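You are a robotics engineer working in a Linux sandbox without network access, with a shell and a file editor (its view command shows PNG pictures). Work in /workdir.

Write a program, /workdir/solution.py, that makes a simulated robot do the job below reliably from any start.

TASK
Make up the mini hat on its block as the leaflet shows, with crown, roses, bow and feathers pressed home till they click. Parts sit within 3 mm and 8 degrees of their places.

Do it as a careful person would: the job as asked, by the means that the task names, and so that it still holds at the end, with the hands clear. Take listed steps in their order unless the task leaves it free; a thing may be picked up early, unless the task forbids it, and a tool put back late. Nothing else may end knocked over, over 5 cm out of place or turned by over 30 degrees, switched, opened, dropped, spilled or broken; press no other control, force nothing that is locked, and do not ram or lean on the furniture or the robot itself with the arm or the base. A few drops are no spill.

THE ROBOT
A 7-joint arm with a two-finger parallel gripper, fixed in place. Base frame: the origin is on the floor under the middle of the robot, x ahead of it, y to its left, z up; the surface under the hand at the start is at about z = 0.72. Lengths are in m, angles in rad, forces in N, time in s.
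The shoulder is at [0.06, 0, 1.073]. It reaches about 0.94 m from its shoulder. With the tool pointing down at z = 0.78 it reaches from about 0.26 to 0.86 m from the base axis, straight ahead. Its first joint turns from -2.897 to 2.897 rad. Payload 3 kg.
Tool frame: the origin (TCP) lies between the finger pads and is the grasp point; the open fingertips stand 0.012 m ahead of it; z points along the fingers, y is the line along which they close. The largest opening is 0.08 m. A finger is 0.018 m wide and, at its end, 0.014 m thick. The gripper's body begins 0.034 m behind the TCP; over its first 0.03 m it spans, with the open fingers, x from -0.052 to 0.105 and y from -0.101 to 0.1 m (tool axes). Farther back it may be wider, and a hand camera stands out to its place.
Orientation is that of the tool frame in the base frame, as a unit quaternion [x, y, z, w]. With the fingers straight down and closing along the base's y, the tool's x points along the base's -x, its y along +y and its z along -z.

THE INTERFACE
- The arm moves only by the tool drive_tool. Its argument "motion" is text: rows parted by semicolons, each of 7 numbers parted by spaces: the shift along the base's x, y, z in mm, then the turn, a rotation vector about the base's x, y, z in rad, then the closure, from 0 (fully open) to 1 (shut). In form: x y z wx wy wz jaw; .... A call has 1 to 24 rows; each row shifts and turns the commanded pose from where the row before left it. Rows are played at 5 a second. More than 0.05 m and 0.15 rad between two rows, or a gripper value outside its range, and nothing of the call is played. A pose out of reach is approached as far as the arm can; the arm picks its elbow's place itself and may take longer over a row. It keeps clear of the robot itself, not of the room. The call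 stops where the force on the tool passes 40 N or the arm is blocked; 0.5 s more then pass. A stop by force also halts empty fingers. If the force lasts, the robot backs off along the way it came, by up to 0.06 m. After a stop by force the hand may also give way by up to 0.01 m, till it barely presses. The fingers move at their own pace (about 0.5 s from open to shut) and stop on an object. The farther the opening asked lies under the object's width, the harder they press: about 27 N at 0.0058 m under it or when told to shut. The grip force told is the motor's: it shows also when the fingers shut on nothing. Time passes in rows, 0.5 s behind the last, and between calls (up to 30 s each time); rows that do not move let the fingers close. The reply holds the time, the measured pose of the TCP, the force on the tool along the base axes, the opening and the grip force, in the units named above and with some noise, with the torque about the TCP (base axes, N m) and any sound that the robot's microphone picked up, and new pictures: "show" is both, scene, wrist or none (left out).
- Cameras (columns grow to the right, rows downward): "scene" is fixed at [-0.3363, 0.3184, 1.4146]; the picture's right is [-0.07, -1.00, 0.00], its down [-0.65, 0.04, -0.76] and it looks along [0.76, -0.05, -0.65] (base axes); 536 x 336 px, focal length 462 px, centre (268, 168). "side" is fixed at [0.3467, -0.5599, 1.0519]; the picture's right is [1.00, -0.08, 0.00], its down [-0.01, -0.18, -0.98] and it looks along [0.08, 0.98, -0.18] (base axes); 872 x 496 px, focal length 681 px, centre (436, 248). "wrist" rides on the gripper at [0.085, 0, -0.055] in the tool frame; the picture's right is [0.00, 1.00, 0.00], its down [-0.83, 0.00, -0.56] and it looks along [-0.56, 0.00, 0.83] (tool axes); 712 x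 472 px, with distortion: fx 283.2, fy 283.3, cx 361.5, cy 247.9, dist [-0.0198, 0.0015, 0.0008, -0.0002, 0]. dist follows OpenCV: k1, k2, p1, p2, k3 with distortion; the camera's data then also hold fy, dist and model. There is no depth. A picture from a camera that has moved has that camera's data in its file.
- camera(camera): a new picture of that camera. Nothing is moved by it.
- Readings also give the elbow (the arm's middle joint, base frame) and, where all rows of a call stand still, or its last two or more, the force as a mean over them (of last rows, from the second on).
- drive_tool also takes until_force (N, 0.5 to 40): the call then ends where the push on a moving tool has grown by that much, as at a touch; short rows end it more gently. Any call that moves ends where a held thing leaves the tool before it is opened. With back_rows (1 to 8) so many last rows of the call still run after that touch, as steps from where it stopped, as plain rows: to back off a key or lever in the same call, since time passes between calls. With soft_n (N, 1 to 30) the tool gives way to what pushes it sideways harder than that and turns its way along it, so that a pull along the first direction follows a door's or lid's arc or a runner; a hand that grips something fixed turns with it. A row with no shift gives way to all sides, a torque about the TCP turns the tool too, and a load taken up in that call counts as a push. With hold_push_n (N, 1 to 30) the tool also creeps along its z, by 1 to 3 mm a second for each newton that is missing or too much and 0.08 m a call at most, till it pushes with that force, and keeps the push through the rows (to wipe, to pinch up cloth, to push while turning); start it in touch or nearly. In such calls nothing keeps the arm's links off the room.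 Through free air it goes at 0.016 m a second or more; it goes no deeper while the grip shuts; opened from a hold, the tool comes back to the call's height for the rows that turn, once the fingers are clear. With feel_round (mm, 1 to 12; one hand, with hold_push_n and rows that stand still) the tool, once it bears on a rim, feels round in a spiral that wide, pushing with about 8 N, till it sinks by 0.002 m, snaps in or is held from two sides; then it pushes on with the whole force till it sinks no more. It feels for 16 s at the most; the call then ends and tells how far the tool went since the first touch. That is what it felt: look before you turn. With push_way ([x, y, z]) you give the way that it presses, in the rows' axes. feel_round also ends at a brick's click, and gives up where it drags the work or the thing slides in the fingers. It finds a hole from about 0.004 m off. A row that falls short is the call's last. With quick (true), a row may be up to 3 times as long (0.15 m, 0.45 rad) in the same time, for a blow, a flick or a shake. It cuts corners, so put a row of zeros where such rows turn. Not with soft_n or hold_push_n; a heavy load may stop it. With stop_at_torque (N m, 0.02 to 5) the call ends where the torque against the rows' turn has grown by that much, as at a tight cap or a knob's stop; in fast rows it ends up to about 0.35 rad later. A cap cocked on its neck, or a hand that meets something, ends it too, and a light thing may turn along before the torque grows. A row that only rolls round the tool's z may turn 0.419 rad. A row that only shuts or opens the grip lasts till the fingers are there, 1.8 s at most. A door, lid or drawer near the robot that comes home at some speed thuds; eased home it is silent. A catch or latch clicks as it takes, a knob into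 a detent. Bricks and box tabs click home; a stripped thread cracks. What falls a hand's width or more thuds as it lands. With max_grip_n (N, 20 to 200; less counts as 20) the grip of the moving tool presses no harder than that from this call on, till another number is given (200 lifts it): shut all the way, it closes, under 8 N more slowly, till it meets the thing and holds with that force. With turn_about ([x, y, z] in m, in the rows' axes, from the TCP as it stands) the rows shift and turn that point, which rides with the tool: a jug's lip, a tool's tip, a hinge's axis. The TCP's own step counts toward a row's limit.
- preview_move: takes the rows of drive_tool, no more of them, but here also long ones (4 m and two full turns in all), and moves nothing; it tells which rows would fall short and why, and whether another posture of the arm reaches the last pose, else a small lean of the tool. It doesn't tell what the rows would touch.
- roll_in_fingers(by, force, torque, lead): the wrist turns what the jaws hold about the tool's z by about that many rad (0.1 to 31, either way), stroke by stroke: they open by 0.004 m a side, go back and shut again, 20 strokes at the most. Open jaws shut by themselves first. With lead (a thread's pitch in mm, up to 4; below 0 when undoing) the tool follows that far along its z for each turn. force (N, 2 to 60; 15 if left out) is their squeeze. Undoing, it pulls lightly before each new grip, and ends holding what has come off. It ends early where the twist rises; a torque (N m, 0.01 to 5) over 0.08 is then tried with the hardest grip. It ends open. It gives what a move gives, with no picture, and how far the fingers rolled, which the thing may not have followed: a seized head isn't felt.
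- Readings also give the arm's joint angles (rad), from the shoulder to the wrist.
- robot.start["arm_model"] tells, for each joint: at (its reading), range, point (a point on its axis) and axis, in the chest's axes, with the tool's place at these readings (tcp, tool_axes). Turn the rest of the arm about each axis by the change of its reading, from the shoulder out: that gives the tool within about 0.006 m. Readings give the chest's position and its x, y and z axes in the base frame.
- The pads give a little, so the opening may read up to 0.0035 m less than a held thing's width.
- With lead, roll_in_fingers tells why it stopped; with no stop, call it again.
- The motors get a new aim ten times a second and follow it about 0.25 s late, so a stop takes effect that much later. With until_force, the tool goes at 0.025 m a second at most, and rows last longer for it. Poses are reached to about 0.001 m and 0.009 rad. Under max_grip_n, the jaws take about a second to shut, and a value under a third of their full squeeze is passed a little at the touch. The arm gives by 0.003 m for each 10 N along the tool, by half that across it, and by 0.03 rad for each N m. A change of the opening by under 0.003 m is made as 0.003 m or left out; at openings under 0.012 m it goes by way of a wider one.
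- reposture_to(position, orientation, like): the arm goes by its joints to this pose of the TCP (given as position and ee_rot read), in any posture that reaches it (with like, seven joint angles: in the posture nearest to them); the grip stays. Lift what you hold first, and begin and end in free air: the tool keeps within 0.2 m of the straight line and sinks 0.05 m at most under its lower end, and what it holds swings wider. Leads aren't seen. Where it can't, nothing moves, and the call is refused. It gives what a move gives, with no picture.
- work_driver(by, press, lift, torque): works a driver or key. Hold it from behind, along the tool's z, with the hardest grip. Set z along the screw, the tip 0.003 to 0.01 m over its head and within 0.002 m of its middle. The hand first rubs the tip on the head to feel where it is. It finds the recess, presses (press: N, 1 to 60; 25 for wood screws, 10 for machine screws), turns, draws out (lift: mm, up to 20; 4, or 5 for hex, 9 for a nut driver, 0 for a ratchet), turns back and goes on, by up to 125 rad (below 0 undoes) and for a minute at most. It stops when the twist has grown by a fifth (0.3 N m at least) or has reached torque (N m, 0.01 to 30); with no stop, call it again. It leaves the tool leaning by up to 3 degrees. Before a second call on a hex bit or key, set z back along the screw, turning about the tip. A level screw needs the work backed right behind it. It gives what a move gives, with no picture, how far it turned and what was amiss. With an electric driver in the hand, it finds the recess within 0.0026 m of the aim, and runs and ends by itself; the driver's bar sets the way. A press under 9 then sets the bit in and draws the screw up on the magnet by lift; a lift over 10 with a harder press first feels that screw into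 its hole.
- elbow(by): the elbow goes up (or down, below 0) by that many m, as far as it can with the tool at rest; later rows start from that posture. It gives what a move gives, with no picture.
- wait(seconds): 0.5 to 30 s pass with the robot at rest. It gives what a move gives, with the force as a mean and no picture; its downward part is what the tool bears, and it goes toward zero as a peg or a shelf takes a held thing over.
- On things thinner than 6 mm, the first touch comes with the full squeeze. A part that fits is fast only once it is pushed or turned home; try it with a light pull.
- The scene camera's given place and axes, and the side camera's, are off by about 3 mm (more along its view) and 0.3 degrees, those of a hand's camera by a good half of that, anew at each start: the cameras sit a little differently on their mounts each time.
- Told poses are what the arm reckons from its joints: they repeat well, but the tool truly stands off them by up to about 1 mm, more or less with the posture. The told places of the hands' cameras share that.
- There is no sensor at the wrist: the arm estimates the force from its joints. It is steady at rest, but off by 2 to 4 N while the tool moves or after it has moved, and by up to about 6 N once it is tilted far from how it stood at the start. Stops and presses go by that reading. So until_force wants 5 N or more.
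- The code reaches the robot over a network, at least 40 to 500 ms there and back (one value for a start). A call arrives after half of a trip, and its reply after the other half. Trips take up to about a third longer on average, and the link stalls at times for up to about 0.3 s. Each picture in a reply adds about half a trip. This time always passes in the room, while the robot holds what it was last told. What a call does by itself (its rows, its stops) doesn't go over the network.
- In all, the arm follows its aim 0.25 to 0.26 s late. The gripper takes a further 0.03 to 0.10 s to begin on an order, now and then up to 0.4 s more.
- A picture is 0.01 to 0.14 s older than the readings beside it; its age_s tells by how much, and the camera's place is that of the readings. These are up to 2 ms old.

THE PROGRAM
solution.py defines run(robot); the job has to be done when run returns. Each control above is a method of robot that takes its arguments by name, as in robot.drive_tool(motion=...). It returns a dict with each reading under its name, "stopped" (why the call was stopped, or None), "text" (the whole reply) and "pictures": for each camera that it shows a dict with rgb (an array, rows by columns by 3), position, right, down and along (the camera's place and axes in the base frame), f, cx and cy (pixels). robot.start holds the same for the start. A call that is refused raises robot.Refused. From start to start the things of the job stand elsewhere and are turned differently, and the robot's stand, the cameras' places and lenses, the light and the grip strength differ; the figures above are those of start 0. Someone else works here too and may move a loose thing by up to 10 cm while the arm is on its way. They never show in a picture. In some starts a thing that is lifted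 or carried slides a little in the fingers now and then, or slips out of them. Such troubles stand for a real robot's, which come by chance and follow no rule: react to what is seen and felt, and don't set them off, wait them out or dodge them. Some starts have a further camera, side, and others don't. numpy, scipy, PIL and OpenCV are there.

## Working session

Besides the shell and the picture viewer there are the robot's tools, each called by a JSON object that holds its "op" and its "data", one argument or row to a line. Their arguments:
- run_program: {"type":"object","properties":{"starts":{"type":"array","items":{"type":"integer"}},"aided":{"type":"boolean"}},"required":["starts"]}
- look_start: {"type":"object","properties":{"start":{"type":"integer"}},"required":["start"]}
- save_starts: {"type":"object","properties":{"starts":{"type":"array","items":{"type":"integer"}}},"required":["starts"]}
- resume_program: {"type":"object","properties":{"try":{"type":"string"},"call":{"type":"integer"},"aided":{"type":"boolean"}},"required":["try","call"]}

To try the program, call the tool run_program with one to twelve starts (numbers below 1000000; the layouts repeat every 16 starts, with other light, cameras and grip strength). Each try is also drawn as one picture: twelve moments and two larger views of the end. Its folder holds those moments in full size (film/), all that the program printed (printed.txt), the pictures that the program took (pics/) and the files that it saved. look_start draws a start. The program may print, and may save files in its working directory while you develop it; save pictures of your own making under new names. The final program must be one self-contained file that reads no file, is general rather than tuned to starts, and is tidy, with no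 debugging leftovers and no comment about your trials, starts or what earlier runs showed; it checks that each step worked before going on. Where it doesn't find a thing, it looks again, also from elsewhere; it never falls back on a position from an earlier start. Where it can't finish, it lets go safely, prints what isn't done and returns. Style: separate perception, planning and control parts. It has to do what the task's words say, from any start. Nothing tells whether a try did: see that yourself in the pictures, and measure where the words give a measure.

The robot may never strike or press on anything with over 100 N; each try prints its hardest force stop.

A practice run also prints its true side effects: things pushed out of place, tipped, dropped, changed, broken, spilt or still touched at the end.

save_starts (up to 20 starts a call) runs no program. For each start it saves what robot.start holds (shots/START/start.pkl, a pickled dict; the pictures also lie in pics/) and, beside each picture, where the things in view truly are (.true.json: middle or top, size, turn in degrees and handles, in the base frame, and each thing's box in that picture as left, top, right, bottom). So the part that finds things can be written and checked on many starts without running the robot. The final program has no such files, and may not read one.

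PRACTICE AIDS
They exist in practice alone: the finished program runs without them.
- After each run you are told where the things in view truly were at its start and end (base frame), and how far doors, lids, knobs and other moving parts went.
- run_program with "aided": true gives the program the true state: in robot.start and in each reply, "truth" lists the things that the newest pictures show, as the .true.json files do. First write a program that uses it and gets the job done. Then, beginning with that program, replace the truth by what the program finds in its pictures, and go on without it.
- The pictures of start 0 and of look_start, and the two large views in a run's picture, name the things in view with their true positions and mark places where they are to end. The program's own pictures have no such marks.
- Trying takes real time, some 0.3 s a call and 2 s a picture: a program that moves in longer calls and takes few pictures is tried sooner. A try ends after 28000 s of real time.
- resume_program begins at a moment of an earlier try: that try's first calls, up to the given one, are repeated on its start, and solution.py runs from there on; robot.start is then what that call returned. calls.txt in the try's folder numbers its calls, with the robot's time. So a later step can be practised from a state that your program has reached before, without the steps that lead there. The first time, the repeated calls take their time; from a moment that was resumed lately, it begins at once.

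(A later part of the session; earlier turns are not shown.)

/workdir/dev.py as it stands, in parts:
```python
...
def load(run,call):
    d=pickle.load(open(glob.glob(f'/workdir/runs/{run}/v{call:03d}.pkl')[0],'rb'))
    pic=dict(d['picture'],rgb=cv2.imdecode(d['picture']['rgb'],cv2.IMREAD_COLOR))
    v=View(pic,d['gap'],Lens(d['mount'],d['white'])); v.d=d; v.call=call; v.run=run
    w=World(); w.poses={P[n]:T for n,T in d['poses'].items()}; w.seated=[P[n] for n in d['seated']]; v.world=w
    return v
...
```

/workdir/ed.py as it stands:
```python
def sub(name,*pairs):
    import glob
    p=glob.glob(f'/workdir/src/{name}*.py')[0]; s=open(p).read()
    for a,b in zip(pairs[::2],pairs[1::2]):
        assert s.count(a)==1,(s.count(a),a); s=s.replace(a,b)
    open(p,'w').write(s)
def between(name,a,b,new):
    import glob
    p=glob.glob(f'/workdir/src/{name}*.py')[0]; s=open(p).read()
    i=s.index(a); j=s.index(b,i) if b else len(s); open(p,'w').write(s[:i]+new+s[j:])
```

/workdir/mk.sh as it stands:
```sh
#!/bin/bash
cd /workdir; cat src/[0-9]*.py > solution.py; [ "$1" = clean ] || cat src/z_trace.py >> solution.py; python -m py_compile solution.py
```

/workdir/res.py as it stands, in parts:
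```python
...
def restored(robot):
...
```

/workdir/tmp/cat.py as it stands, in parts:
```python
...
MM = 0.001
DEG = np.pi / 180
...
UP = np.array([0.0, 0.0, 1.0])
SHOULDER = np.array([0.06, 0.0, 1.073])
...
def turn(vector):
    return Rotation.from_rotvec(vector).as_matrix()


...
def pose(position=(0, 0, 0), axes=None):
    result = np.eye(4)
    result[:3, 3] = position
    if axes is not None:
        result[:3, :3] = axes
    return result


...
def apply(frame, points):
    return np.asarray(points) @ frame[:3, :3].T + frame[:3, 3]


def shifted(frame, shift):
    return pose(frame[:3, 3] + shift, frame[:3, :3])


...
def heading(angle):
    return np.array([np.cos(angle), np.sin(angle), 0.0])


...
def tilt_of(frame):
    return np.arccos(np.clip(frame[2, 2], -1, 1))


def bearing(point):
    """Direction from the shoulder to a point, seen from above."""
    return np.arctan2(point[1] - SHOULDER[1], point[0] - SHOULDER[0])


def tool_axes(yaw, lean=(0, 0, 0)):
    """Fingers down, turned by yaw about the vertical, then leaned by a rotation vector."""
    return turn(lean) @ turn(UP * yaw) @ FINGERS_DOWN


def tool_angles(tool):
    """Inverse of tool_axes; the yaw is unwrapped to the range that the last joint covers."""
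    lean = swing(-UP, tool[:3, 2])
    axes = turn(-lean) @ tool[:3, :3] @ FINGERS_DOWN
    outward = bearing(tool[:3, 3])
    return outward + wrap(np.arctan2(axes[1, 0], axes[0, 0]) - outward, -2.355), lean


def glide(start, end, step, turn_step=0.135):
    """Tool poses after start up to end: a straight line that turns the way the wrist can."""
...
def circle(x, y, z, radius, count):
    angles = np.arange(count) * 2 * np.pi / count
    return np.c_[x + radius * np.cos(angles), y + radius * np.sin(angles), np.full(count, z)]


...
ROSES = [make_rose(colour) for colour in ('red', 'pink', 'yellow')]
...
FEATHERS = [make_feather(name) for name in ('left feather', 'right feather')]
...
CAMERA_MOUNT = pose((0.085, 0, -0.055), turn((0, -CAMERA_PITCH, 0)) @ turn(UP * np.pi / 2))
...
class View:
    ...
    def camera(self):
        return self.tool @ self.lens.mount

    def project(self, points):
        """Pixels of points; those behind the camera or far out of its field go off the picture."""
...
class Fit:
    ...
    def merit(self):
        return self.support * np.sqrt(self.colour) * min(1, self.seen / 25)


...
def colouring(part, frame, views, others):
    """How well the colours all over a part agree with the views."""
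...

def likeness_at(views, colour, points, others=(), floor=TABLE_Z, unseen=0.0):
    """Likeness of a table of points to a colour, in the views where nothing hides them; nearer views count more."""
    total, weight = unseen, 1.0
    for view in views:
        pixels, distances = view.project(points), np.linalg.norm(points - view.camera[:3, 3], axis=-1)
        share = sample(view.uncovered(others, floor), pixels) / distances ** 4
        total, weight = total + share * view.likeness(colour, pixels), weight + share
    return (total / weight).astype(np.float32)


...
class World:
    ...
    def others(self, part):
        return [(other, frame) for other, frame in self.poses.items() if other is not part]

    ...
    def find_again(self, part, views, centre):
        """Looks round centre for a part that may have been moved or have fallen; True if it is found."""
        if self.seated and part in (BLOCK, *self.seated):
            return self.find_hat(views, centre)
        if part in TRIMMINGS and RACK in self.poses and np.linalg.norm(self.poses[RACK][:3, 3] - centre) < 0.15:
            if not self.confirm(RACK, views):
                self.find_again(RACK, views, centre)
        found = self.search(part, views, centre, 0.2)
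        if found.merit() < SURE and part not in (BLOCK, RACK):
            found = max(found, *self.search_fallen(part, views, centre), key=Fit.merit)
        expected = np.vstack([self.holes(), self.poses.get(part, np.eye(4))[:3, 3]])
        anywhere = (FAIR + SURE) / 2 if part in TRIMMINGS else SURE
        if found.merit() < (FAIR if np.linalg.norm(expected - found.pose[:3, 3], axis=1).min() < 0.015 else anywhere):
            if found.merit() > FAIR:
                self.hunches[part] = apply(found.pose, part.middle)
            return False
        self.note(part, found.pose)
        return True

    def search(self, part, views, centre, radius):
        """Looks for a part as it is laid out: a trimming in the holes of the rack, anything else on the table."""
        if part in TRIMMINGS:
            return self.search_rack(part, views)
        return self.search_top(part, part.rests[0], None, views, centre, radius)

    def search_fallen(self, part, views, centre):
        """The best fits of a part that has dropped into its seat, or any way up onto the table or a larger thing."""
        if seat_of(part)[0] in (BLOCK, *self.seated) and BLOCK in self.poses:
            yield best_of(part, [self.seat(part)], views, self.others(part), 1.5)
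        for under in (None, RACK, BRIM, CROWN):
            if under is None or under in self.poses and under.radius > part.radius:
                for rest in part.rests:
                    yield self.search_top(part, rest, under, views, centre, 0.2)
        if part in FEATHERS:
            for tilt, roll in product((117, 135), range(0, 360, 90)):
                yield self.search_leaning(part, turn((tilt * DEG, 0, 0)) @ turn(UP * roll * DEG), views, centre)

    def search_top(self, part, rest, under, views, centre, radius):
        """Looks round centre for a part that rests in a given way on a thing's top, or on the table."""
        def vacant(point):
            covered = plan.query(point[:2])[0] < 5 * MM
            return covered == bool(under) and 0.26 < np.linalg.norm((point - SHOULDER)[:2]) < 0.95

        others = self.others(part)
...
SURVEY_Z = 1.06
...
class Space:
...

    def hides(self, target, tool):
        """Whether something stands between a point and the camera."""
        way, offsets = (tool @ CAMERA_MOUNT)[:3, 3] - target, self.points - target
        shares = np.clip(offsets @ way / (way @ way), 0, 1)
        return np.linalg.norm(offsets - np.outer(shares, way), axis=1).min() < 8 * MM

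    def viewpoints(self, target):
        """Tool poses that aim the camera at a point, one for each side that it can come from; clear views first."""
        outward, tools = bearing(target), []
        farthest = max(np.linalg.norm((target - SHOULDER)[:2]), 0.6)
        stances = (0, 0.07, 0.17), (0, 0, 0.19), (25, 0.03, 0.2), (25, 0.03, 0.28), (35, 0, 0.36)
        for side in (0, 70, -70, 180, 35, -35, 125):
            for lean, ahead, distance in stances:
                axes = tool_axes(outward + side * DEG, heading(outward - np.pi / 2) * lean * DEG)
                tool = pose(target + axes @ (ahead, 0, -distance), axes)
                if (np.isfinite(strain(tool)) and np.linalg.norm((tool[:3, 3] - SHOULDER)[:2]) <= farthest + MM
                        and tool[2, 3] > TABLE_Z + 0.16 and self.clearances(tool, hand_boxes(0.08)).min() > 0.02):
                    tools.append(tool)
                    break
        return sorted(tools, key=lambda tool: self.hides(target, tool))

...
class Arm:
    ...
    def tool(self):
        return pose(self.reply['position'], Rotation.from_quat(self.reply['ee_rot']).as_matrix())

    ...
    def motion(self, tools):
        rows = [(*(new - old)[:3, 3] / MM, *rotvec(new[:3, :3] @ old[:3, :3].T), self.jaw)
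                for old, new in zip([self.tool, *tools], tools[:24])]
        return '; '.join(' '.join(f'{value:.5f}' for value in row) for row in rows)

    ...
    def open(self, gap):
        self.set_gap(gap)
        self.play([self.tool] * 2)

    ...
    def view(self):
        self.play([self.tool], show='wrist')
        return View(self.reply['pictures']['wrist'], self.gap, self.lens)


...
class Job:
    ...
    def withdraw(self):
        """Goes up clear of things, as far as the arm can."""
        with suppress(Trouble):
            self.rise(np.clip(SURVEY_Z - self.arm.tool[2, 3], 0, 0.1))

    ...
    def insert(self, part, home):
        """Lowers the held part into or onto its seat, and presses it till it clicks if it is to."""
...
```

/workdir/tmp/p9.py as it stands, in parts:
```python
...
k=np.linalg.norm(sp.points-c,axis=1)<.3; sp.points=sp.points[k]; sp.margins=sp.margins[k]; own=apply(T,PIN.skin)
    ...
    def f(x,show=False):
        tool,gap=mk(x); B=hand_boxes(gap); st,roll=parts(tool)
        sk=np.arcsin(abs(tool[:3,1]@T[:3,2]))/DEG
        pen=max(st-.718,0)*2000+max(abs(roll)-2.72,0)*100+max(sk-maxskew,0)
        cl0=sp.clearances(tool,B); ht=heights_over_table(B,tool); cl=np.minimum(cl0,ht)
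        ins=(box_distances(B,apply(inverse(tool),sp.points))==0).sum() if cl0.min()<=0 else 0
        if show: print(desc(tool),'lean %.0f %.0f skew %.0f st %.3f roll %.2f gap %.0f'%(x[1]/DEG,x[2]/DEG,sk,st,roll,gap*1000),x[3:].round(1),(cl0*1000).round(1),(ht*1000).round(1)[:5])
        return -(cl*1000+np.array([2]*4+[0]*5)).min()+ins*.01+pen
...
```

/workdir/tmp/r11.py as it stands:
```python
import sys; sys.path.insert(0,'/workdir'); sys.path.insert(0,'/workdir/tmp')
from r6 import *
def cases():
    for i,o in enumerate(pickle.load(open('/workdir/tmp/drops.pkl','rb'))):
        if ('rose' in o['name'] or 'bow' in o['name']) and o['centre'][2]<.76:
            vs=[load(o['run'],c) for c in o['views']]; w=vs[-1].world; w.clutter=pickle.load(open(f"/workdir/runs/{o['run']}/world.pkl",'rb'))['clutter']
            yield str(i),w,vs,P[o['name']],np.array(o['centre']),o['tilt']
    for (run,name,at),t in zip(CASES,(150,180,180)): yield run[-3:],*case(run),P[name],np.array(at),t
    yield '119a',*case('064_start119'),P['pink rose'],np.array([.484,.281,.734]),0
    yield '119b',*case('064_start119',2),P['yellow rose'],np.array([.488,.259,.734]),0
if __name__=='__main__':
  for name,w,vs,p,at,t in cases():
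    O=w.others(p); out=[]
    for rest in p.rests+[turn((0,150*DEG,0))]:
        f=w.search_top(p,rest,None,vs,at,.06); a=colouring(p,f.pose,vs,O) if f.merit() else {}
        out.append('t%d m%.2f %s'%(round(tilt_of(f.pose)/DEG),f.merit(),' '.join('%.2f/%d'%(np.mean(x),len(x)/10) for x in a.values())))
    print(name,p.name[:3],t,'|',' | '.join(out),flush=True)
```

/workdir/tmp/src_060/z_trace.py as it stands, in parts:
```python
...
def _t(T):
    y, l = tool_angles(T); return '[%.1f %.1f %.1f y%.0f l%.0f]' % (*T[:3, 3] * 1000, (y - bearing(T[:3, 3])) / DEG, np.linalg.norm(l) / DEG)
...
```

```bash
cd /workdir && cat > tmp/e31.py <<'EOF'
from ed import *
sub('40', '''            found = max(found, *self.search_fallen(part, views, centre), key=Fit.merit)
''', '''            finds = [found, *self.search_fallen(part, views, centre)]
            # A rose has much the same outline whichever way up it lies; its green base tells which it is.
            for other in filter(Fit.merit, finds) if part in ROSES else ():
                other.colour = (colouring(part, other.pose, views, self.others(part)) / 0.7) ** 2
            found = max(finds, key=Fit.merit)
''', '''        if part in FEATHERS:
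            for tilt, roll''', '''        if part in ROSES:
            yield self.search_top(part, turn((0, 150 * DEG, 0)), None, views, centre, 0.2)
        if part in FEATHERS:
            for tilt, roll''')
EOF
PYTHONPATH=. python tmp/e31.py && ./mk.sh && cat > tmp/r13.py <<'EOF'
import sys; sys.path.insert(0,'/workdir'); sys.path.insert(0,'/workdir/tmp')
from r11 import *
import copy as cp
half=int(sys.argv[1])
for i,(name,w,vs,p,at,t) in enumerate(cases()):
    if i%2!=half: continue
    out=[]
    if p in ROSES:
        ok=w.find_again(p,vs,at); out.append('%s ok=%s t%d/%d err %.1f'%(p.name,ok,round(tilt_of(w.poses[p])/DEG),t,1000*np.linalg.norm(apply(w.poses[p],p.middle)-at)))
    else: w.find_again(p,vs,at)
    q=ROSES[2] if p is not ROSES[2] else ROSES[i//2%2]
    if q in w.poses:
        w.poses[cp.copy(q)]=w.poses[q]; 
        fs=[f for f in [w.search(q,vs,at,.2),*w.search_fallen(q,vs,at)] if f.merit()]
        r=[(f.support*min(1,f.seen/25)*colouring(q,f.pose,vs,w.others(q))/.7,f.merit(),apply(f.pose,q.middle)) for f in fs]
        r.sort(key=lambda e:-e[0])
        out.append('false %s: '%q.name+' '.join('%.2f(%.2f)@%s'%(a,b,(c*1000).round()) for a,b,c in r[:2])+' true@%s'%(apply(w.poses[q],q.middle)*1000).round())
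    print(name,' | '.join(out),flush=True)
EOF
time (python tmp/r13.py 0 > tmp/r13a.txt 2>&1 & python tmp/r13.py 1 > tmp/r13b.txt 2>&1; wait); cat tmp/r13a.txt tmp/r13b.txt
```

```text
0 pink rose ok=True t0/0 err 0.8 | false yellow rose: 0.18(0.18)@[366. 443. 776.] 0.11(0.12)@[367. 440. 780.] true@[321. 287. 769.]
7 yellow rose ok=True t0/0 err 0.8
9 
15 red rose ok=True t0/0 err 0.6
17 false yellow rose: 0.12(0.16)@[114. 565. 737.] 0.12(0.17)@[125. 569. 739.] true@[419. 252. 769.]
19 yellow rose ok=True t52/52 err 0.9 | false pink rose: 0.05(0.09)@[409. 189. 734.] true@[458. 298. 769.]
26 red rose ok=True t180/180 err 0.8 | false yellow rose: 0.02(0.06)@[442. 662. 734.] 0.02(0.04)@[434. 655. 734.] true@[420. 455. 769.]
29 red rose ok=True t0/0 err 2.3 | false yellow rose: 0.18(0.18)@[480. 526. 776.] 0.14(0.14)@[487. 523. 782.] true@[525. 172. 769.]
114 pink rose ok=True t150/150 err 1.7 | false yellow rose: 0.52(0.35)@[355. 308. 778.] 0.14(0.18)@[350. 428. 767.] true@[357. 308. 769.]
240 pink rose ok=True t180/180 err 1.0 | false yellow rose: 0.27(0.26)@[520. 143. 778.] 0.09(0.14)@[399. 161. 765.] true@[519. 145. 769.]
119b yellow rose ok=True t0/0 err 0.6 | false red rose: 0.89(0.63)@[357. 351. 767.] 0.31(0.27)@[355.  43. 734.] true@[357. 350. 767.]
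2 red rose ok=True t52/52 err 0.7 | false yellow rose: 0.50(0.35)@[480. 762. 734.] 0.46(0.37)@[490. 775. 734.] true@[321. 287. 769.]
8 red rose ok=True t90/90 err 0.6
11 pink rose ok=True t0/0 err 0.6 | false yellow rose:  true@[357. 309. 769.]
16 
18 red rose ok=True t90/90 err 0.6 | false yellow rose: 0.40(0.31)@[414. 255. 778.] 0.11(0.16)@[278. 303. 776.] true@[419. 253. 769.]
23 false yellow rose: 0.14(0.13)@[244. 577. 776.] 0.14(0.14)@[249. 574. 780.] true@[420. 455. 769.]
27 yellow rose ok=True t0/0 err 0.6
31 false yellow rose: 0.23(0.18)@[691. 307. 736.] 0.13(0.13)@[704. 298. 736.] true@[525. 172. 769.]
122 yellow rose ok=True t180/180 err 0.9 | false red rose: 0.61(0.44)@[232. 311. 767.] true@[233. 311. 767.]
119a pink rose ok=True t0/0 err 0.5 | false yellow rose: 0.16(0.19)@[528. 171. 778.] 0.14(0.16)@[382. 392. 807.] true@[525. 170. 769.]
real	3m5.004s
user	5m15.187s
sys	0m0.662s
```

```bash
cd /workdir && cat > tmp/r14.py <<'EOF'
import sys; sys.path.insert(0,'/workdir'); sys.path.insert(0,'/workdir/tmp')
from r11 import *
for name,w,vs,p,at,t in cases():
    if name=='2':
        print(at,{k.name:(f[:3,3]*1000).round() for k,f in w.poses.items()})
        q=ROSES[2]; ims=[]
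        for r in q.rests:
            f=w.search_top(q,r,None,vs,np.array([.48,.76,.73]),.05); print(f.merit(),f.support,f.colour,f.seen,colouring(q,f.pose,vs,w.others(q)),apply(f.pose,q.middle))
        for v in vs:
            im=v.rgb.copy(); px=v.project(np.array([[.48,.762,.734]]))[0]; cv2.circle(im,tuple(px.round().astype(int)),14,(255,0,0),1); ims.append(im)
        cv2.imwrite('/workdir/tmp/fp2.png',np.hstack(ims)[:,:,::-1]); break
EOF
python tmp/r14.py
```

```text
[0.27 0.6  0.73] {'rack': array([407., 328., 720.]), 'block': array([229., 362., 720.]), 'brim': array([ 75., 528., 720.]), 'crown': array([367., 451., 720.]), 'band': array([186., 643., 720.]), 'right feather': array([493., 369., 764.]), 'yellow rose': array([321., 287., 764.]), 'bow': array([406., 286., 764.]), 'pin': array([400., 538., 728.])}
0.4026360872243953 0.5749583288123908 0.4904024767801858 57 0.7138638985005766 [0.48 0.76 0.73]
0.34707924949849545 0.43296180870315093 0.6426257459505541 46 0.6602080832332933 [0.49 0.77 0.73]
0.3679188078002273 0.4752400543311577 0.5993464052287582 48 0.6551202922282403 [0.49 0.77 0.73]
0.34558957102023763 0.46716180039601185 0.5472510572856594 51 0.6540486964016377 [0.48 0.78 0.74]
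0.320594585650446 0.5128038852271424 0.3908496732026144 63 0.407180464778504 [0.49 0.78 0.73]
```

View /workdir/tmp/fp2.png

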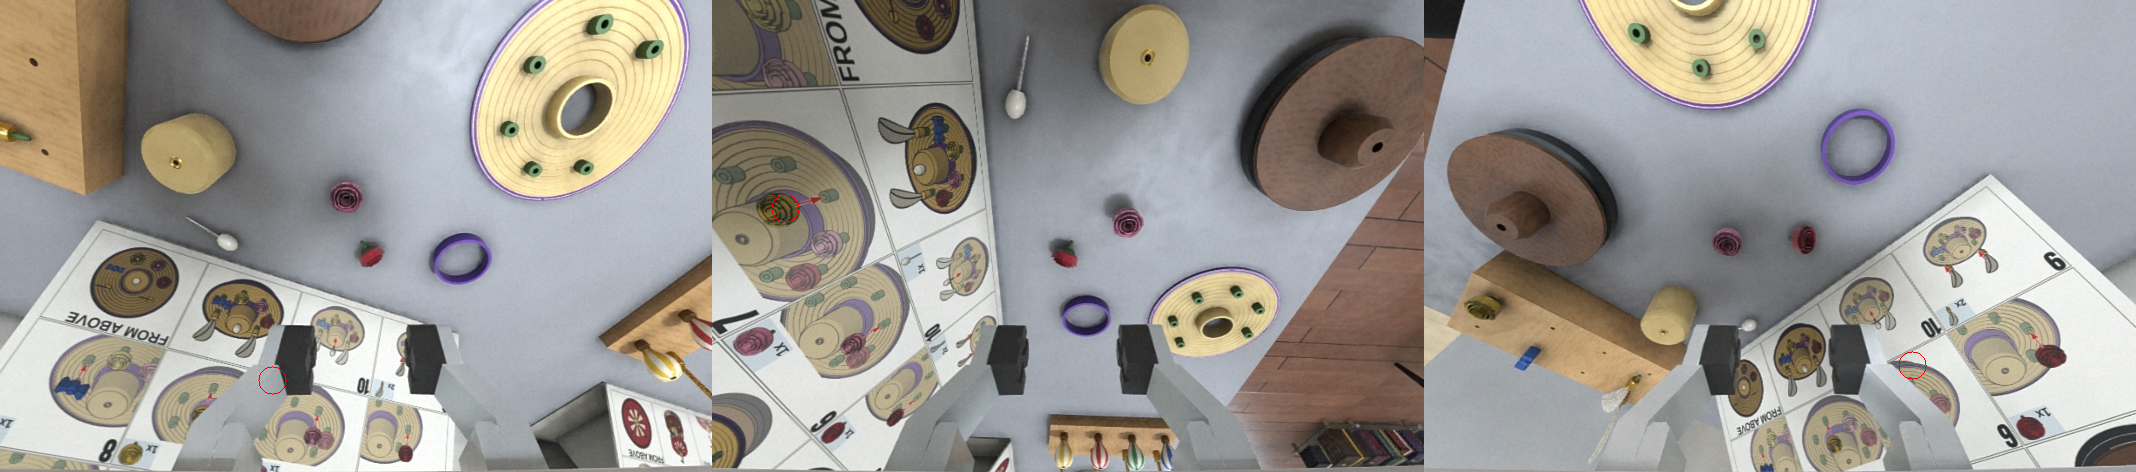

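```bash
cd /workdir && cat > tmp/e32.py <<'EOF'
from ed import *
sub('40', '''            return covered == bool(under) and 0.26 < np.linalg.norm((point - SHOULDER)[:2]) < 0.95
''', '''            hidden = all(between(self.clutter, point, view.camera[:3, 3]) for view in views)
            return covered == bool(under) and not hidden and 0.26 < np.linalg.norm((point - SHOULDER)[:2]) < 0.95
''', '''def likeness_at(''', '''def between(points, target, eye):
    """Whether any of the points stands between a target and an eye."""
    way, offsets = eye - target, points - target
    shares = np.clip(offsets @ way / (way @ way), 0, 1)
    return np.any(np.linalg.norm(offsets - np.outer(shares, way), axis=1) < 8 * MM)


def likeness_at(''')
between('50', '    def hides(', '    def viewpoints(', '')
sub('50', 'key=lambda tool: self.hides(target, tool))', 'key=lambda tool: between(self.points, target, (tool @ CAMERA_MOUNT)[:3, 3]))')
EOF
PYTHONPATH=. python tmp/e32.py && grep -n "hides" src/[0-9]*.py; ./mk.sh && python tmp/r14.py; grep -n "" runs/064_start245/log.txt | tail -40 | cut -c1-260
```

```text
src/40_search.py:28:    """Likeness of a table of points to a colour, in the views where nothing hides them; nearer views count more."""
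[0.27 0.6  0.73] {'rack': array([407., 328., 720.]), 'block': array([229., 362., 720.]), 'brim': array([ 75., 528., 720.]), 'crown': array([367., 451., 720.]), 'band': array([186., 643., 720.]), 'right feather': array([493., 369., 764.]), 'yellow rose': array([321., 287., 764.]), 'bow': array([406., 286., 764.]), 'pin': array([400., 538., 728.])}
0.0 0.0 0.0 0 0.0 [ 0. -0.  0.]
0.0 0.0 0.0 0 0.0 [ 0. -0.  0.]
0.0 0.0 0.0 0 0.0 [ 0. -0.  0.]
0.0 0.0 0.0 0 0.0 [ 0. -0.  0.]
0.0 0.0 0.0 0 0.0 [ 0. -0.  0.]
711:    ~~~~~~~~~~^^^^^^
712:  File "solution.py", line 1891, in g
713:    t0 = _tm.process_time(); r = f(s, *a, **k)
714:                                 ~^^^^^^^^^^^^
715:  File "solution.py", line 1737, in stage
716:    self.find(part)
717:    ~~~~~~~~~^^^^^^
718:  File "solution.py", line 1891, in g
719:    t0 = _tm.process_time(); r = f(s, *a, **k)
720:                                 ~^^^^^^^^^^^^
721:  File "solution.py", line 1623, in find
722:    self.survey()
723:    ~~~~~~~~~~~^^
724:  File "solution.py", line 1891, in g
725:    t0 = _tm.process_time(); r = f(s, *a, **k)
726:                                 ~^^^^^^^^^^^^
727:  File "solution.py", line 1581, in survey
728:    world.map_table(views, self.middle)
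729:    ~~~~~~~~~~~~~~~^^^^^^^^^^^^^^^^^^^^
730:  File "solution.py", line 872, in map_table
731:    self.add((RACK, BLOCK, BRIM, CROWN, BAND), views, centre)
732:    ~~~~~~~~^^^^^^^^^^^^^^^^^^^^^^^^^^^^^^^^^^^^^^^^^^^^^^^^^
733:  File "solution.py", line 890, in add
734:    found = self.search(part, views, centre, 0.55)
735:  File "solution.py", line 1891, in g
736:    t0 = _tm.process_time(); r = f(s, *a, **k)
737:                                 ~^^^^^^^^^^^^
738:  File "solution.py", line 937, in search
739:    return self.search_top(part, part.rests[0], None, views, centre, radius)
740:           ~~~~~~~~~~~~~~~^^^^^^^^^^^^^^^^^^^^^^^^^^^^^^^^^^^^^^^^^^^^^^^^^^
741:  File "solution.py", line 961, in search_top
742:    starts = likely_poses(part, rest, views, others, centre, radius, floor, vacant)
743:  File "solution.py", line 685, in likely_poses
744:    likeness = likeness_at(views, part.pieces[0].colour, points, others, floor + propped)
745:  File "solution.py", line 650, in likeness_at
746:    return (total / weight).astype(np.float32)
747:           ^^^^^^^^^^^^^^^^^^^^^^^
748:AttributeError: 'float' object has no attribute 'astype'
749:
750:END cpu 245s views 45 calls 589
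```

```bash
cd /workdir && cat src/z_trace.py res.py; cat tmp/e6.py; tail -12 runs/064_start245/calls.txt | cut -c1-400
```

```text
# ---- development trace ----
import pickle as _pk, time as _tm, json as _js
_log = open('log.txt', 'w')
def _say(*a): print(*a, file=_log, flush=True)
def _p(T): return '[%.1f %.1f %.1f y%.1f t%.1f]' % (*T[:3, 3] * 1000, yaw_of(T) / DEG, tilt_of(T) / DEG)
def _t(T):
    y, l = tool_angles(T); return '[%.1f %.1f %.1f y%.0f l%.0f]' % (*T[:3, 3] * 1000, (y - bearing(T[:3, 3])) / DEG, np.linalg.norm(l) / DEG)
_state = dict(calls=0, views=0, job=None, depth=0)
class _Robot:
    def __init__(s, r): s._r = r; s.start = r.start; s.Refused = r.Refused
    def __getattr__(s, name):
        f = getattr(s._r, name)
        def call(**k):
            _state['calls'] += 1
            try: r = f(**k)
            except s.Refused as e: _say('   REFUSED', name, str(e)[:200]); raise
            if r.get('t', 0) > _state.get('cap', 1150): raise SystemError('dev cap')
            if name == 'preview_move':
                if 'would fall short' in r: _say('   #%d preview short: %s' % (_state['calls'], str(r['would fall short'])[:140]))
                return r
            ex = {a: b for a, b in r.items() if not a.startswith(('joints allow', 'stopped in', 'mean')) and a not in ('t', 'position', 'ee_rot', 'ft_force', 'ft_torque', 'finger_gap', 'finger_force', 'joint angles', 'elbow', 'chest position', 'chest axes', 'stopped', 'text', 'pictures', 'truth')}
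            st = r.get('stopped') or ''
            _say('   #%d %.0fs' % (_state['calls'], r['t']), _t(pose(r['position'], Rotation.from_quat(r['ee_rot']).as_matrix())), 'F', r['ft_force'], 'g%.1f' % (r['finger_gap'] * 1000), 'q%.2f' % r['joint angles'][2], name if name != 'drive_tool' else '',
                 {a: b for a, b in k.items() if a not in ('motion', 'position', 'orientation', 'like')} or '', 'UF' if 'as much as was asked' in st else 'STOP ' + st[:150] if st else '', str(ex)[:250] if ex else '')
            if r.get('pictures'): _state['truth'] = r.get('truth')
            return r
        return call
_NAMES = dict(block='hat block', rack='trimmings block', brim='brim', crown='crown', band='band', pin='hatpin', bow='bow')
def _truth(part, T):
    key = _NAMES.get(part.name, part.name.split()[-1]); c = apply(T, part.middle)
    L = [t for t in _state.get('truth') or [] if key in t['name']]
    if not L: return ''
    t = min(L, key=lambda t: np.linalg.norm(t['centre'] - c)); e = (c - t['centre']) * 1000
    return 'err(%.1f %.1f %.1f) true y%.0f t%.0f' % (*e, t['yaw'], t['tilt'])
def _wrap(cls, name, show=None):
    f = getattr(cls, name)
    def g(s, *a, **k):
        if not show: _say('>', name, *[x.name for x in a if isinstance(x, Part)])
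        t0 = _tm.process_time(); r = f(s, *a, **k)
        if show: _say(' ', name, show(s, r, *a, **k), '(%.1fs)' % (_tm.process_time() - t0))
        return r
    setattr(cls, name, g)
for _n in ('survey', 'find', 'take', 'release', 'set_down', 'drag_out', 'stage', 'mount', 'line_up', 'insert', 'withdraw'): _wrap(Job, _n)
_wrap(Job, 'plan', lambda s, r, part, goals, seating: r and '%s cost %.1f h%s grip %s at %s to %s' % (part.name, r.cost, (r.handle.middle * 1000).round(), (apply(inverse(r.grip), r.handle.middle) * 1000).round(), _t(s.world.poses[part] @ r.grip), _t(r.goal @ r.grip)))
_wrap(World, 'search', lambda s, r, part, *a: '%s %s m%.2f' % (part.name, _p(r.pose), r.merit()))
_wrap(World, 'find_again', lambda s, r, part, *a: '%s %s %s' % (part.name, r, (_p(s.poses[part]) + ' ' + _truth(part, s.poses[part])) if r else ''))
_fit, _fits = fit, []
def fit(*a, **k):
    r = _fit(*a, **k); _fits[:] = _fits[-1:] + [r]; return r
def _m(f): return 'm%.2f(s%.2f c%.2f n%d)' % (f.merit(), f.support, f.colour, f.seen)
_wrap(Job, 'find_hole', lambda s, r, *a, **k: str((r * 1000).round(1)))
_wrap(World, 'confirm', lambda s, r, part, *a: '%s %s %s %s %s' % (part.name, r, _p(_fits[-1].pose), _m(_fits[-1]), _truth(part, _fits[-1].pose)))
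_wrap(World, 'confirm_seated', lambda s, r, part, *a: '%s %s %s off %s %s %s' % (part.name, r, _p(_fits[-1].pose), ((_fits[-1].pose - s.poses[seat_of(part)[0]] @ seat_of(part)[1])[:3, 3] * 1000).round(1), _m(_fits[-1]), _truth(part, _fits[-1].pose)))
_held_pose = held_pose
def held_pose(part, in_hand, handle, view):
    r = _held_pose(part, in_hand, handle, view)
    _say('  held', part.name, *['%s d%s r%s;' % (_m(f), (apply(inverse(view.tool) @ f.pose, handle.middle) - apply(in_hand, handle.middle)).round(4) * 1000, (rotvec((inverse(view.tool) @ f.pose)[:3, :3] @ in_hand[:3, :3].T) / DEG).round(1)) for f in _fits], _truth(part, view.tool @ r))
    return r
_view = Arm.view
def _logged_view(s):
    v = _view(s); j = _state['job']; _state['views'] += 1
    d = dict(picture=s.reply['pictures']['wrist'], gap=s.gap, mount=s.lens.mount, white=s.lens.white, call=_state['calls'], truth=_state.get('truth'),
             poses={p.name: T for p, T in j.world.poses.items()}, seated=[p.name for p in j.world.seated], held=j.held and j.held.name, in_hand=j.in_hand,
             handle=j.held and [h is j.handle for h in j.held.handles].index(True))
    d['picture'] = dict(d['picture'], rgb=cv2.imencode('.png', d['picture']['rgb'])[1])
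    _pk.dump(d, open('v%03d.pkl' % _state['calls'], 'wb'))
    return v
Arm.view = _logged_view
_init = Job.__init__
def _logged_init(s, robot): _init(s, robot); _state['job'] = s
Job.__init__ = _logged_init
_run = run
def run(robot):
    import builtins, traceback
    globals()['print'] = lambda *a, **k: builtins.print(*a, **k) if k else (builtins.print(*a), _say('!!', *a))
    try: _run(_Robot(robot))
    except Exception: _say(traceback.format_exc()); raise
    finally:
        j = _state['job']; _pk.dump(dict(raised=j.world.raised, clutter=j.world.clutter, poses={p.name: T for p, T in j.world.poses.items()}), open('world.pkl', 'wb'))
        _say('END cpu %.0fs views %d calls %d' % (_tm.process_time(), _state['views'], _state['calls']))
# res.py RUN CALL test.py : builds solution.py = sources + trace + restored(robot) + test
import sys,glob,pickle,base64,subprocess
import numpy as np
run,call,test=sys.argv[1],int(sys.argv[2]),sys.argv[3]
D=glob.glob(f'/workdir/runs/{run}')[0]
d=pickle.load(open(f'{D}/v{call:03d}.pkl','rb')); W=pickle.load(open(f'{D}/world.pkl','rb'))
st={k:d[k] for k in ('mount','white','poses','seated','held','in_hand','handle')}
st['raised']=W['raised'].astype(np.float32); st['clutter']=W['clutter'].astype(np.float32)
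for f in sorted(glob.glob(f'{D}/v???.pkl')):
    e=pickle.load(open(f,'rb'))['poses']
    if 'brim' in e:
        st['on_table']=[e[n][:3,3]+r*np.array([np.cos(a),np.sin(a),0]) for n,r in (('brim',.08),('crown',.025),('band',.029)) if n in e for a in range(7)]; break
blob=base64.b64encode(pickle.dumps(st)).decode()
s=''.join(open(f).read() for f in sorted(glob.glob('/workdir/src/[0-9]*.py')))+open('/workdir/src/z_trace.py').read()
s+=f'''
import base64 as _b64
_ST=_pk.loads(_b64.b64decode("{blob}"))
_P={{p.name:p for p in [BLOCK,RACK,BRIM,CROWN,BAND,PIN,*TRIMMINGS]}}
_state['cap']=1e9; _state['calls']={call}
def restored(robot):
    j=Job.__new__(Job); _state['job']=j
    a=j.arm=Arm.__new__(Arm); a.robot=_Robot(robot); a.reply=robot.start; a.lens=Lens(_ST['mount'],_ST['white']); a.clicked=False
    w=j.world=World(); w.poses={{_P[n]:T for n,T in _ST['poses'].items()}}; w.seated=[_P[n] for n in _ST['seated']]
    w.raised=_ST['raised'].astype(float); w.clutter=_ST['clutter'].astype(float)
    w.on_table=[p for k in (BLOCK,RACK) for p in apply(w.poses[k],k.corners)]+_ST.get('on_table',[])
    j.middle=w.poses[BLOCK][:3,3]*(1,1,0)+UP*TABLE_Z; j.held=_ST['held'] and _P[_ST['held']]; j.in_hand=_ST['in_hand']
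    j.handle=j.held and j.held.handles[_ST['handle']]; j.origin=None; j.banned=[]; j.leeway=0.0
    a.jaw=1.0 if j.held else 1-a.gap/.08; a.least_gap=.5*a.gap if j.held else 0.0
    import builtins
    globals()['print'] = lambda *a, **k: builtins.print(*a, **k) if k else (builtins.print(*a), _say('!!', *a))
    return j
def truth_of(j,name):
    T=j.arm.robot._r.camera(camera='wrist').get('truth') or []
    return [(np.round(np.array(t['centre'])*1000,1).tolist(),t['yaw'],t['tilt']) for t in T if name in t['name']]
'''+open(test).read()
open('/workdir/solution.py','w').write(s)
subprocess.run('python -m py_compile /workdir/solution.py',shell=True)
def run(robot):
    j=restored(robot)
    j.arm.jaw=1-j.arm.gap/.08
    part=[f for f in FEATHERS if f not in j.world.seated][0]
    j.find(part)
    j.attempt(j.mount,part)
    print('done', [p.name for p in j.world.seated])
578 732.1 s reposture_to
579 733.0 s reposture_to
580 733.9 s reposture_to
581 734.8 s reposture_to
582 735.0 s preview_move
583 735.8 s drive_tool
584 736.7 s reposture_to
585 737.6 s reposture_to
586 738.5 s reposture_to
587 739.4 s reposture_to
588 740.3 s reposture_to
589 740.5 s preview_move
```

```bash
cd /workdir && awk '/#19[0-9] /{f=1} f{print} /#23[0-9] /{c++; if(c>3) exit}' runs/064_start245/log.txt | cut -c1-200; ls runs/064_start245/v*.pkl | tail -12
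```

```text
   #190 310s [-105.3 494.7 927.5 y-78 l0] F [1.3, 0.3, 2.7] g33.0 q0.20    
   #191 311s [-105.1 494.9 927.5 y-77 l0] F [0.9, 0.7, 3.1] g33.0 q0.20  {'show': 'wrist'}  
  search red rose [0.0 0.0 0.0 y0.0 t0.0] m0.00 (0.2s)
  find_again red rose True [-39.7 534.2 733.7 y-147.9 t90.0]  (3.8s)
> mount red rose
  plan red rose cost 5.0 h[ 0.  0. 11.] grip [0. 0. 8.] at [-53.8 525.4 739.4 y110 l45] to [195.7 397.2 779.0 y63 l45] (0.5s)
> take red rose
   #193 321s [-55.0 523.4 927.1 y103 l43] F [0.5, -0.5, 0.5] g41.0 q0.23    
   #194 322s [-53.7 525.1 928.0 y110 l45] F [-0.5, -0.6, -0.1] g41.0 q0.24    
   #195 324s [-53.9 525.4 789.6 y109 l45] F [-1.9, -1.7, 1.4] g41.0 q0.15    
   #196 325s [-53.8 525.1 789.8 y109 l45] F [-1.7, -1.7, 1.4] g41.0 q0.15  {'show': 'wrist'}  
  confirm red rose True [-39.8 534.5 733.7 y-147.9 t90.0] m0.58(s0.68 c0.73 n63)  (0.1s)
   #197 326s [-54.0 526.2 779.1 y110 l45] F [-1.3, -1.7, 0.1] g41.0 q0.14    
   #198 329s [-53.4 525.6 743.1 y110 l45] F [-1.3, -0.2, 1.3] g41.0 q0.13  {'until_force': 7}  
   #199 331s [-54.1 525.2 739.0 y110 l45] F [-1.0, -0.1, -0.6] g41.0 q0.13  {'until_force': 7}  
   #200 332s [-54.1 525.2 739.0 y110 l45] F [-0.9, -0.2, -0.4] g25.6 q0.13    
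   #201 334s [-54.0 525.3 749.9 y110 l45] F [0.2, 0.7, -2.0] g25.6 q0.14  {'until_force': 5}  
   #202 335s [-53.9 525.3 768.4 y109 l45] F [1.2, -0.8, -1.5] g25.6 q0.12    
   #203 336s [-53.8 525.6 768.5 y109 l45] F [0.9, -0.9, -1.8] g25.6 q0.12  {'show': 'wrist'}  
  held red rose m0.41(s0.47 c0.75 n76) d[-14.3  -0.2  14. ] r[-0.1  0.   0.1]; m0.52(s0.60 c0.74 n70) d[-0.1 -0.  -0.1] r[-0.9  1.2  1. ]; 
> line_up red rose
   #204 338s [-53.4 525.6 844.9 y110 l45] F [0.6, -0.2, -0.3] g25.6 q0.17    
   #205 341s [195.4 397.0 842.7 y63 l46] F [1.2, -0.9, -1.3] g25.6 q0.77    
   #206 342s [195.1 397.4 804.0 y63 l46] F [1.8, -3.2, -1.4] g25.6 q0.72    
   #207 343s [195.1 397.3 804.1 y63 l46] F [1.0, -3.1, -0.6] g25.6 q0.71  {'show': 'wrist'}  
  held red rose m0.02(s0.22 c0.01 n98) d[11.8  0.1 11.5] r[-0.  0.  0.]; m0.51(s0.69 c0.54 n69) d[ 0.2 -0.   0. ] r[-0.2 -0.9  0.4]; 
  confirm brim True [193.4 453.6 748.2 y73.3 t0.1] m0.41(s0.58 c0.50 n315)  (0.1s)
> insert red rose
   #208 345s [196.5 397.6 794.5 y63 l45] F [1.3, -1.0, -0.1] g25.6 q0.71  {'until_force': 5}  
   #209 348s [195.3 397.6 781.8 y63 l45] F [1.3, -1.0, 1.3] g25.6 q0.70  {'until_force': 5}  
  find_hole [-0.3 -0.2 -0. ] (0.0s)
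   #210 349s [195.0 398.1 779.2 y63 l45] F [0.1, -1.0, 5.2] g25.6 q0.69  {'until_force': 7}  {'heard': 'snap'}
> release
   #211 350s [195.4 398.1 778.0 y63 l46] F [1.5, -1.0, 1.3] g32.6 q0.69    
   #212 352s [195.4 397.6 828.4 y63 l46] F [1.0, -0.2, -2.6] g32.6 q0.73    
   #213 352s [195.2 397.6 828.1 y63 l46] F [1.3, 0.0, -2.4] g32.6 q0.73  {'show': 'wrist'}  
  confirm_seated red rose True [191.3 402.4 762.3 y133.6 t0.2] off [-0.7  0.8 -0.3] m0.48(s0.64 c0.55 n67)  (0.1s)
> mount pink rose
> withdraw
   #214 355s [195.5 397.8 928.5 y63 l46] F [0.4, -0.8, -1.2] g32.6 q0.98    
   #215 356s [195.4 397.8 928.3 y63 l46] F [0.2, -0.9, -1.0] g32.6 q0.98 reposture_to   
   #216 357s [195.4 397.8 928.3 y63 l46] F [0.4, -1.0, -1.0] g32.6 q0.98 reposture_to   
   #217 358s [195.4 397.8 928.3 y63 l46] F [0.3, -0.9, -1.1] g32.6 q0.98 reposture_to   
   #218 358s [195.4 397.8 928.3 y63 l46] F [0.2, -0.9, -1.1] g32.6 q0.98 reposture_to   
   #219 359s [195.4 397.8 928.3 y63 l46] F [0.3, -0.9, -1.0] g32.6 q0.98 reposture_to   
   #220 preview short: row 1, 2, 3, 4, 5, 6, 7, 8 (row 1: joint 5, 6 at its end (1 is at the shoulder); short by 0.08 m and 0.349 rad; another posture of the arm r
   #221 preview short: row 1, 2, 3, 4 (row 1: joint 5, 6 at its end (1 is at the shoulder); short by 0.08 m and 0.349 rad; another posture of the arm reaches the l
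   #222 preview short: row 1, 2, 3, 4, 5, 6, 7, 8 (row 1: joint 5, 6 at its end (1 is at the shoulder); short by 0.089 m and 0.297 rad; another posture of the arm 
   #223 preview short: row 1, 2, 3, 4 (row 1: joint 5, 6 at its end (1 is at the shoulder); short by 0.089 m and 0.297 rad; another posture of the arm reaches the 
   #224 preview short: row 1, 2, 3, 4, 5, 6, 7, 8 (row 1: joint 5, 6 at its end (1 is at the shoulder); short by 0.087 m and 0.332 rad; another posture of the arm 
   #225 preview short: row 1, 2, 3, 4 (row 1: joint 5, 6 at its end (1 is at the shoulder); short by 0.087 m and 0.332 rad; another posture of the arm reaches the 
   #226 preview short: row 1, 2, 3, 4, 5, 6, 7, 8, 9, 10 (row 1: joint 5, 6 at its end (1 is at the shoulder); short by 0.041 m and 0.244 rad; another posture of t
   #227 preview short: row 1, 2, 3, 4, 5 (row 1: joint 5, 6 at its end (1 is at the shoulder); short by 0.041 m and 0.244 rad; another posture of the arm reaches t
   #228 preview short: row 1, 2, 3, 4, 5, 6, 7 (row 1: joint 5, 6 at its end (1 is at the shoulder); short by 0.095 m and 0.367 rad; another posture of the arm rea
   #229 preview short: row 1, 2, 3, 4 (row 1: joint 5, 6 at its end (1 is at the shoulder); short by 0.095 m and 0.367 rad; another posture of the arm reaches the 
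   #230 preview short: row 1, 2, 3, 4, 5, 6, 7, 8, 9, 10, 11 (row 1: joint 5, 6 at its end (1 is at the shoulder); short by 0.04 m and 0.314 rad; another posture o
   #231 preview short: row 1, 2, 3, 4, 5 (row 1: joint 5, 6 at its end (1 is at the shoulder); short by 0.04 m and 0.314 rad; another posture of the arm reaches th
   #232 preview short: row 1, 2, 3, 4, 5, 6, 7 (row 1: joint 5, 6 at its end (1 is at the shoulder); short by 0.099 m and 0.506 rad; another posture of the arm rea
   #233 preview short: row 1, 2, 3, 4 (row 1: joint 5, 6 at its end (1 is at the shoulder); short by 0.099 m and 0.506 rad; another posture of the arm reaches the 
runs/064_start245/v157.pkl
runs/064_start245/v160.pkl
runs/064_start245/v163.pkl
runs/064_start245/v168.pkl
runs/064_start245/v175.pkl
runs/064_start245/v185.pkl
runs/064_start245/v188.pkl
runs/064_start245/v191.pkl
runs/064_start245/v196.pkl
runs/064_start245/v203.pkl
runs/064_start245/v207.pkl
runs/064_start245/v213.pkl
```

```bash
cd /workdir && cat > tmp/e33.py <<'EOF'
def run(robot):
    j=restored(robot); a=j.arm; R=a.robot
    a.jaw=1-a.gap/.08
    print('q',a.reply['joint angles']); print([ (m['range']) for m in robot.start.get('arm_model',[])] if 'arm_model' in robot.start else '')
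    j.withdraw(); print('q',a.reply['joint angles'],_t(a.tool))
    p=a.tool[:3,3]; b=bearing(p)
    for name,goal in (('up',shifted(a.tool,UP*.1)),('unlean',pose(p,tool_axes(tool_angles(a.tool)[0]))),('neutral',pose(p,tool_axes(b))),('up+neutral',pose(p+UP*.1,tool_axes(b)))):
        r=R.preview_move(motion=a.motion(glide(a.tool,goal,.03,.14))); print(name,str(r.get('would fall short'))[:300])
    a.reply=R.elbow(by=0.1); print('elbow q',a.reply['joint angles'],_t(a.tool),a.reply['text'][:200])
    goal=pose(SHOULDER*(1,1,0)+heading(b)*.45+UP*SURVEY_Z,tool_axes(b))
    a.reply=R.reposture_to(position=goal[:3,3].tolist(),orientation=Rotation.from_matrix(goal[:3,:3]).as_quat().tolist(),like=[b,-.316,0,2.519,0,.941,0])
    print('q',a.reply['joint angles'],_t(a.tool),a.reply['t'])
EOF
python res.py 064_start245 213 tmp/e33.py; python - <<'EOF'
import pickle,glob
s=pickle.load(open(glob.glob('/workdir/shots/*/start.pkl')[0],'rb')); print(s['arm_model'] if not isinstance(s['arm_model'],dict) else {k:(v if k!='joints' else [(j['range']) for j in v]) for k,v in s['arm_model'].items()})
EOF
```

```text
{'at': [0.45187, -0.00646, 0.0288, 2.32705, -0.00087, 0.81856, 0.47909], 'range': [[-2.86234, 2.86234], [-1.72788, 1.72788], [-2.86234, 2.86234], [0.10472, 3.03687], [-2.86234, 2.86234], [-0.57596, 3.12414], [-3.64774, 2.07694]], 'point': [[0.06, 0.0, 0.0], [0.06, 0.0, 0.0], [0.0582, -0.0009, 0.316], [0.1313, 0.0373, 0.3165], [0.4303, 0.1932, 0.1152], [0.4303, 0.1932, 0.1152], [0.5086, 0.234, 0.0084]], 'axis': [[0.0, 0.0, 1.0], [-0.4367, 0.8996, 0.0], [-0.0057, -0.0028, 1.0], [-0.4625, 0.8866, -0.0002], [0.6488, 0.3383, -0.6816], [-0.463, 0.8864, -0.0008], [0.0025, 0.0003, -1.0]], 'slides': [False, False, False, False, False, False, False], 'tcp': [0.5089, 0.234, -0.0916], 'tool_axes':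 [[-1.0, -0.0024, -0.0025], [-0.0024, 1.0, 0.0003], [0.0025, 0.0003, -1.0]]}
```

{"op": "resume_program", "data": {
  "try": "064_start245",
  "call": 213
}}

```text
start 245: the program crashed; ended at 353 s after 0 calls; force stops 0; side effects: none; picture: runs/065_start245/film.png
truly, at the start (base frame, m): hat block middle [0.194, 0.453, 0.749], turned 126.0 degrees; straw hat brim middle [-0.032, 0.419, 0.729], turned 19.0 degrees; hat band middle [0.022, 0.6, 0.726], turned 105.0 degrees; pearl hatpin middle [0.308, 0.378, 0.725], turned -28.0 degrees; straw hat crown middle [0.249, 0.596, 0.743], turned 56.0 degrees; hat feather middle [0.361, 0.625, 0.799], turned 22.0 degrees; hat rose middle [0.476, 0.477, 0.769], turned 22.0 degrees; hat rose middle [0.398, 0.511, 0.769], turned 22.0 degrees; hat rose middle [0.42, 0.455, 0.769], turned 22.0 degrees; hat bow middle [0.454, 0.533, 0.768], turned 22.0 degrees; hat feather middle [0.416, 0.647, 0.799], turned 22.0 degrees; trimmings block middle [0.415, 0.55, 0.742], turned 22.0 degrees
truly, at the end (base frame, m): hat block middle [0.194, 0.453, 0.749], turned 126.0 degrees; straw hat brim middle [0.194, 0.454, 0.757], turned 73.0 degrees; hat band middle [0.193, 0.454, 0.759], turned 59.0 degrees; pearl hatpin middle [0.308, 0.378, 0.725], turned -28.0 degrees; straw hat crown middle [0.194, 0.454, 0.775], turned 24.0 degrees; hat feather middle [0.361, 0.625, 0.799], turned 22.0 degrees; hat rose middle [0.192, 0.402, 0.767], turned 89.0 degrees; hat rose middle [0.398, 0.511, 0.769], turned 22.0 degrees; hat rose middle [0.42, 0.455, 0.769], turned 22.0 degrees; hat bow middle [0.454, 0.533, 0.768], turned 22.0 degrees; hat feather middle [0.416, 0.647, 0.799], turned 22.0 degrees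; trimmings block middle [0.415, 0.55, 0.742], turned 22.0 degrees; mini hat leaflet middle [0.18, 0.789, 0.853], turned 0.0 degrees
q [0.033, 0.838, 0.731, 2.243, -2.459, -0.435, 0.756]
Traceback (most recent call last):
  File "solution.py", line 1985, in run
    print('q',a.reply['joint angles']); print([ (m['range']) for m in robot.start.get('arm_model',[])] if 'arm_model' in robot.start else '')
                                                 ~^^^^^^^^^
TypeError: string indices must be integers, not 'str'
```

```bash
cd /workdir && sed -i "s/; print(\[ (m.*$//" tmp/e33.py && python res.py 064_start245 213 tmp/e33.py && tail -12 solution.py | cut -c1-150
```

```text
def run(robot):
    j=restored(robot); a=j.arm; R=a.robot
    a.jaw=1-a.gap/.08
    print('q',a.reply['joint angles'])
    j.withdraw(); print('q',a.reply['joint angles'],_t(a.tool))
    p=a.tool[:3,3]; b=bearing(p)
    for name,goal in (('up',shifted(a.tool,UP*.1)),('unlean',pose(p,tool_axes(tool_angles(a.tool)[0]))),('neutral',pose(p,tool_axes(b))),('up+neutral'
        r=R.preview_move(motion=a.motion(glide(a.tool,goal,.03,.14))); print(name,str(r.get('would fall short'))[:300])
    a.reply=R.elbow(by=0.1); print('elbow q',a.reply['joint angles'],_t(a.tool),a.reply['text'][:200])
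    goal=pose(SHOULDER*(1,1,0)+heading(b)*.45+UP*SURVEY_Z,tool_axes(b))
    a.reply=R.reposture_to(position=goal[:3,3].tolist(),orientation=Rotation.from_matrix(goal[:3,:3]).as_quat().tolist(),like=[b,-.316,0,2.519,0,.941,
    print('q',a.reply['joint angles'],_t(a.tool),a.reply['t'])
```

{"op": "resume_program", "data": {
  "try": "064_start245",
  "call": 213
}}

```text
start 245: the program ran to its end; ended at 361 s after 7 calls; force stops 0; side effects: none; picture: runs/066_start245/film.png
truly, at the start (base frame, m): hat block middle [0.194, 0.453, 0.749], turned 126.0 degrees; straw hat brim middle [-0.032, 0.419, 0.729], turned 19.0 degrees; hat band middle [0.022, 0.6, 0.726], turned 105.0 degrees; pearl hatpin middle [0.308, 0.378, 0.725], turned -28.0 degrees; straw hat crown middle [0.249, 0.596, 0.743], turned 56.0 degrees; hat feather middle [0.361, 0.625, 0.799], turned 22.0 degrees; hat rose middle [0.476, 0.477, 0.769], turned 22.0 degrees; hat rose middle [0.398, 0.511, 0.769], turned 22.0 degrees; hat rose middle [0.42, 0.455, 0.769], turned 22.0 degrees; hat bow middle [0.454, 0.533, 0.768], turned 22.0 degrees; hat feather middle [0.416, 0.647, 0.799], turned 22.0 degrees; trimmings block middle [0.415, 0.55, 0.742], turned 22.0 degrees
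truly, at the end (base frame, m): hat block middle [0.194, 0.453, 0.749], turned 126.0 degrees; straw hat brim middle [0.194, 0.454, 0.757], turned 73.0 degrees; hat band middle [0.193, 0.454, 0.759], turned 59.0 degrees; pearl hatpin middle [0.308, 0.378, 0.725], turned -28.0 degrees; straw hat crown middle [0.194, 0.454, 0.775], turned 24.0 degrees; hat feather middle [0.361, 0.625, 0.799], turned 22.0 degrees; hat rose middle [0.192, 0.402, 0.767], turned 89.0 degrees; hat rose middle [0.398, 0.511, 0.769], turned 22.0 degrees; hat rose middle [0.42, 0.455, 0.769], turned 22.0 degrees; hat bow middle [0.454, 0.533, 0.768], turned 22.0 degrees; hat feather middle [0.416, 0.647, 0.799], turned 22.0 degrees; trimmings block middle [0.415, 0.55, 0.742], turned 22.0 degrees; mini hat leaflet middle [0.18, 0.789, 0.853], turned 0.0 degrees
q [0.033, 0.838, 0.731, 2.243, -2.459, -0.435, 0.756]
q [-0.117, 0.616, 0.977, 2.265, -2.567, -0.571, 1.065] [195.4 398.1 928.5 y63 l46]
up row 2, 3, 4 (row 2: joint 5, 6 at its end (1 is at the shoulder); short by 0.018 m and 0.0 rad; another posture of the arm reaches the last pose)
unlean row 3, 4, 5, 6 (row 3: joint 5, 6 at its end (1 is at the shoulder); short by 0.002 m and 0.14 rad; another posture of the arm reaches the last pose)
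neutral row 4, 5, 6, 7, 8, 9, 10 (row 4: joint 5, 6 at its end (1 is at the shoulder); short by 0.002 m and 0.07 rad; another posture of the arm reaches the last pose)
up+neutral row 2, 3, 4, 5, 6, 7, 8, 9, 10 (row 2: joint 5, 6 at its end (1 is at the shoulder); short by 0.004 m and 0.052 rad; another posture of the arm reaches the last pose)
elbow q [-0.115, 0.616, 0.976, 2.265, -2.566, -0.572, 1.063] [195.3 398.1 928.3 y63 l46] t: 356.5
position: [0.1953, 0.3981, 0.9283]
ee_rot: [0.848, -0.359, -0.356, -0.157]
ft_force: [0.8, -1.2, -1.9]
ft_torque: [0.13, 0.11, 0.04]
finger_gap: 0.0326
finger_force: 0.0
joint angles: [-0.115
q [1.176, -0.281, 0.065, 2.407, 0.019, 1.012, -0.016] [205.0 425.8 1059.8 y0 l0] 360.8
```

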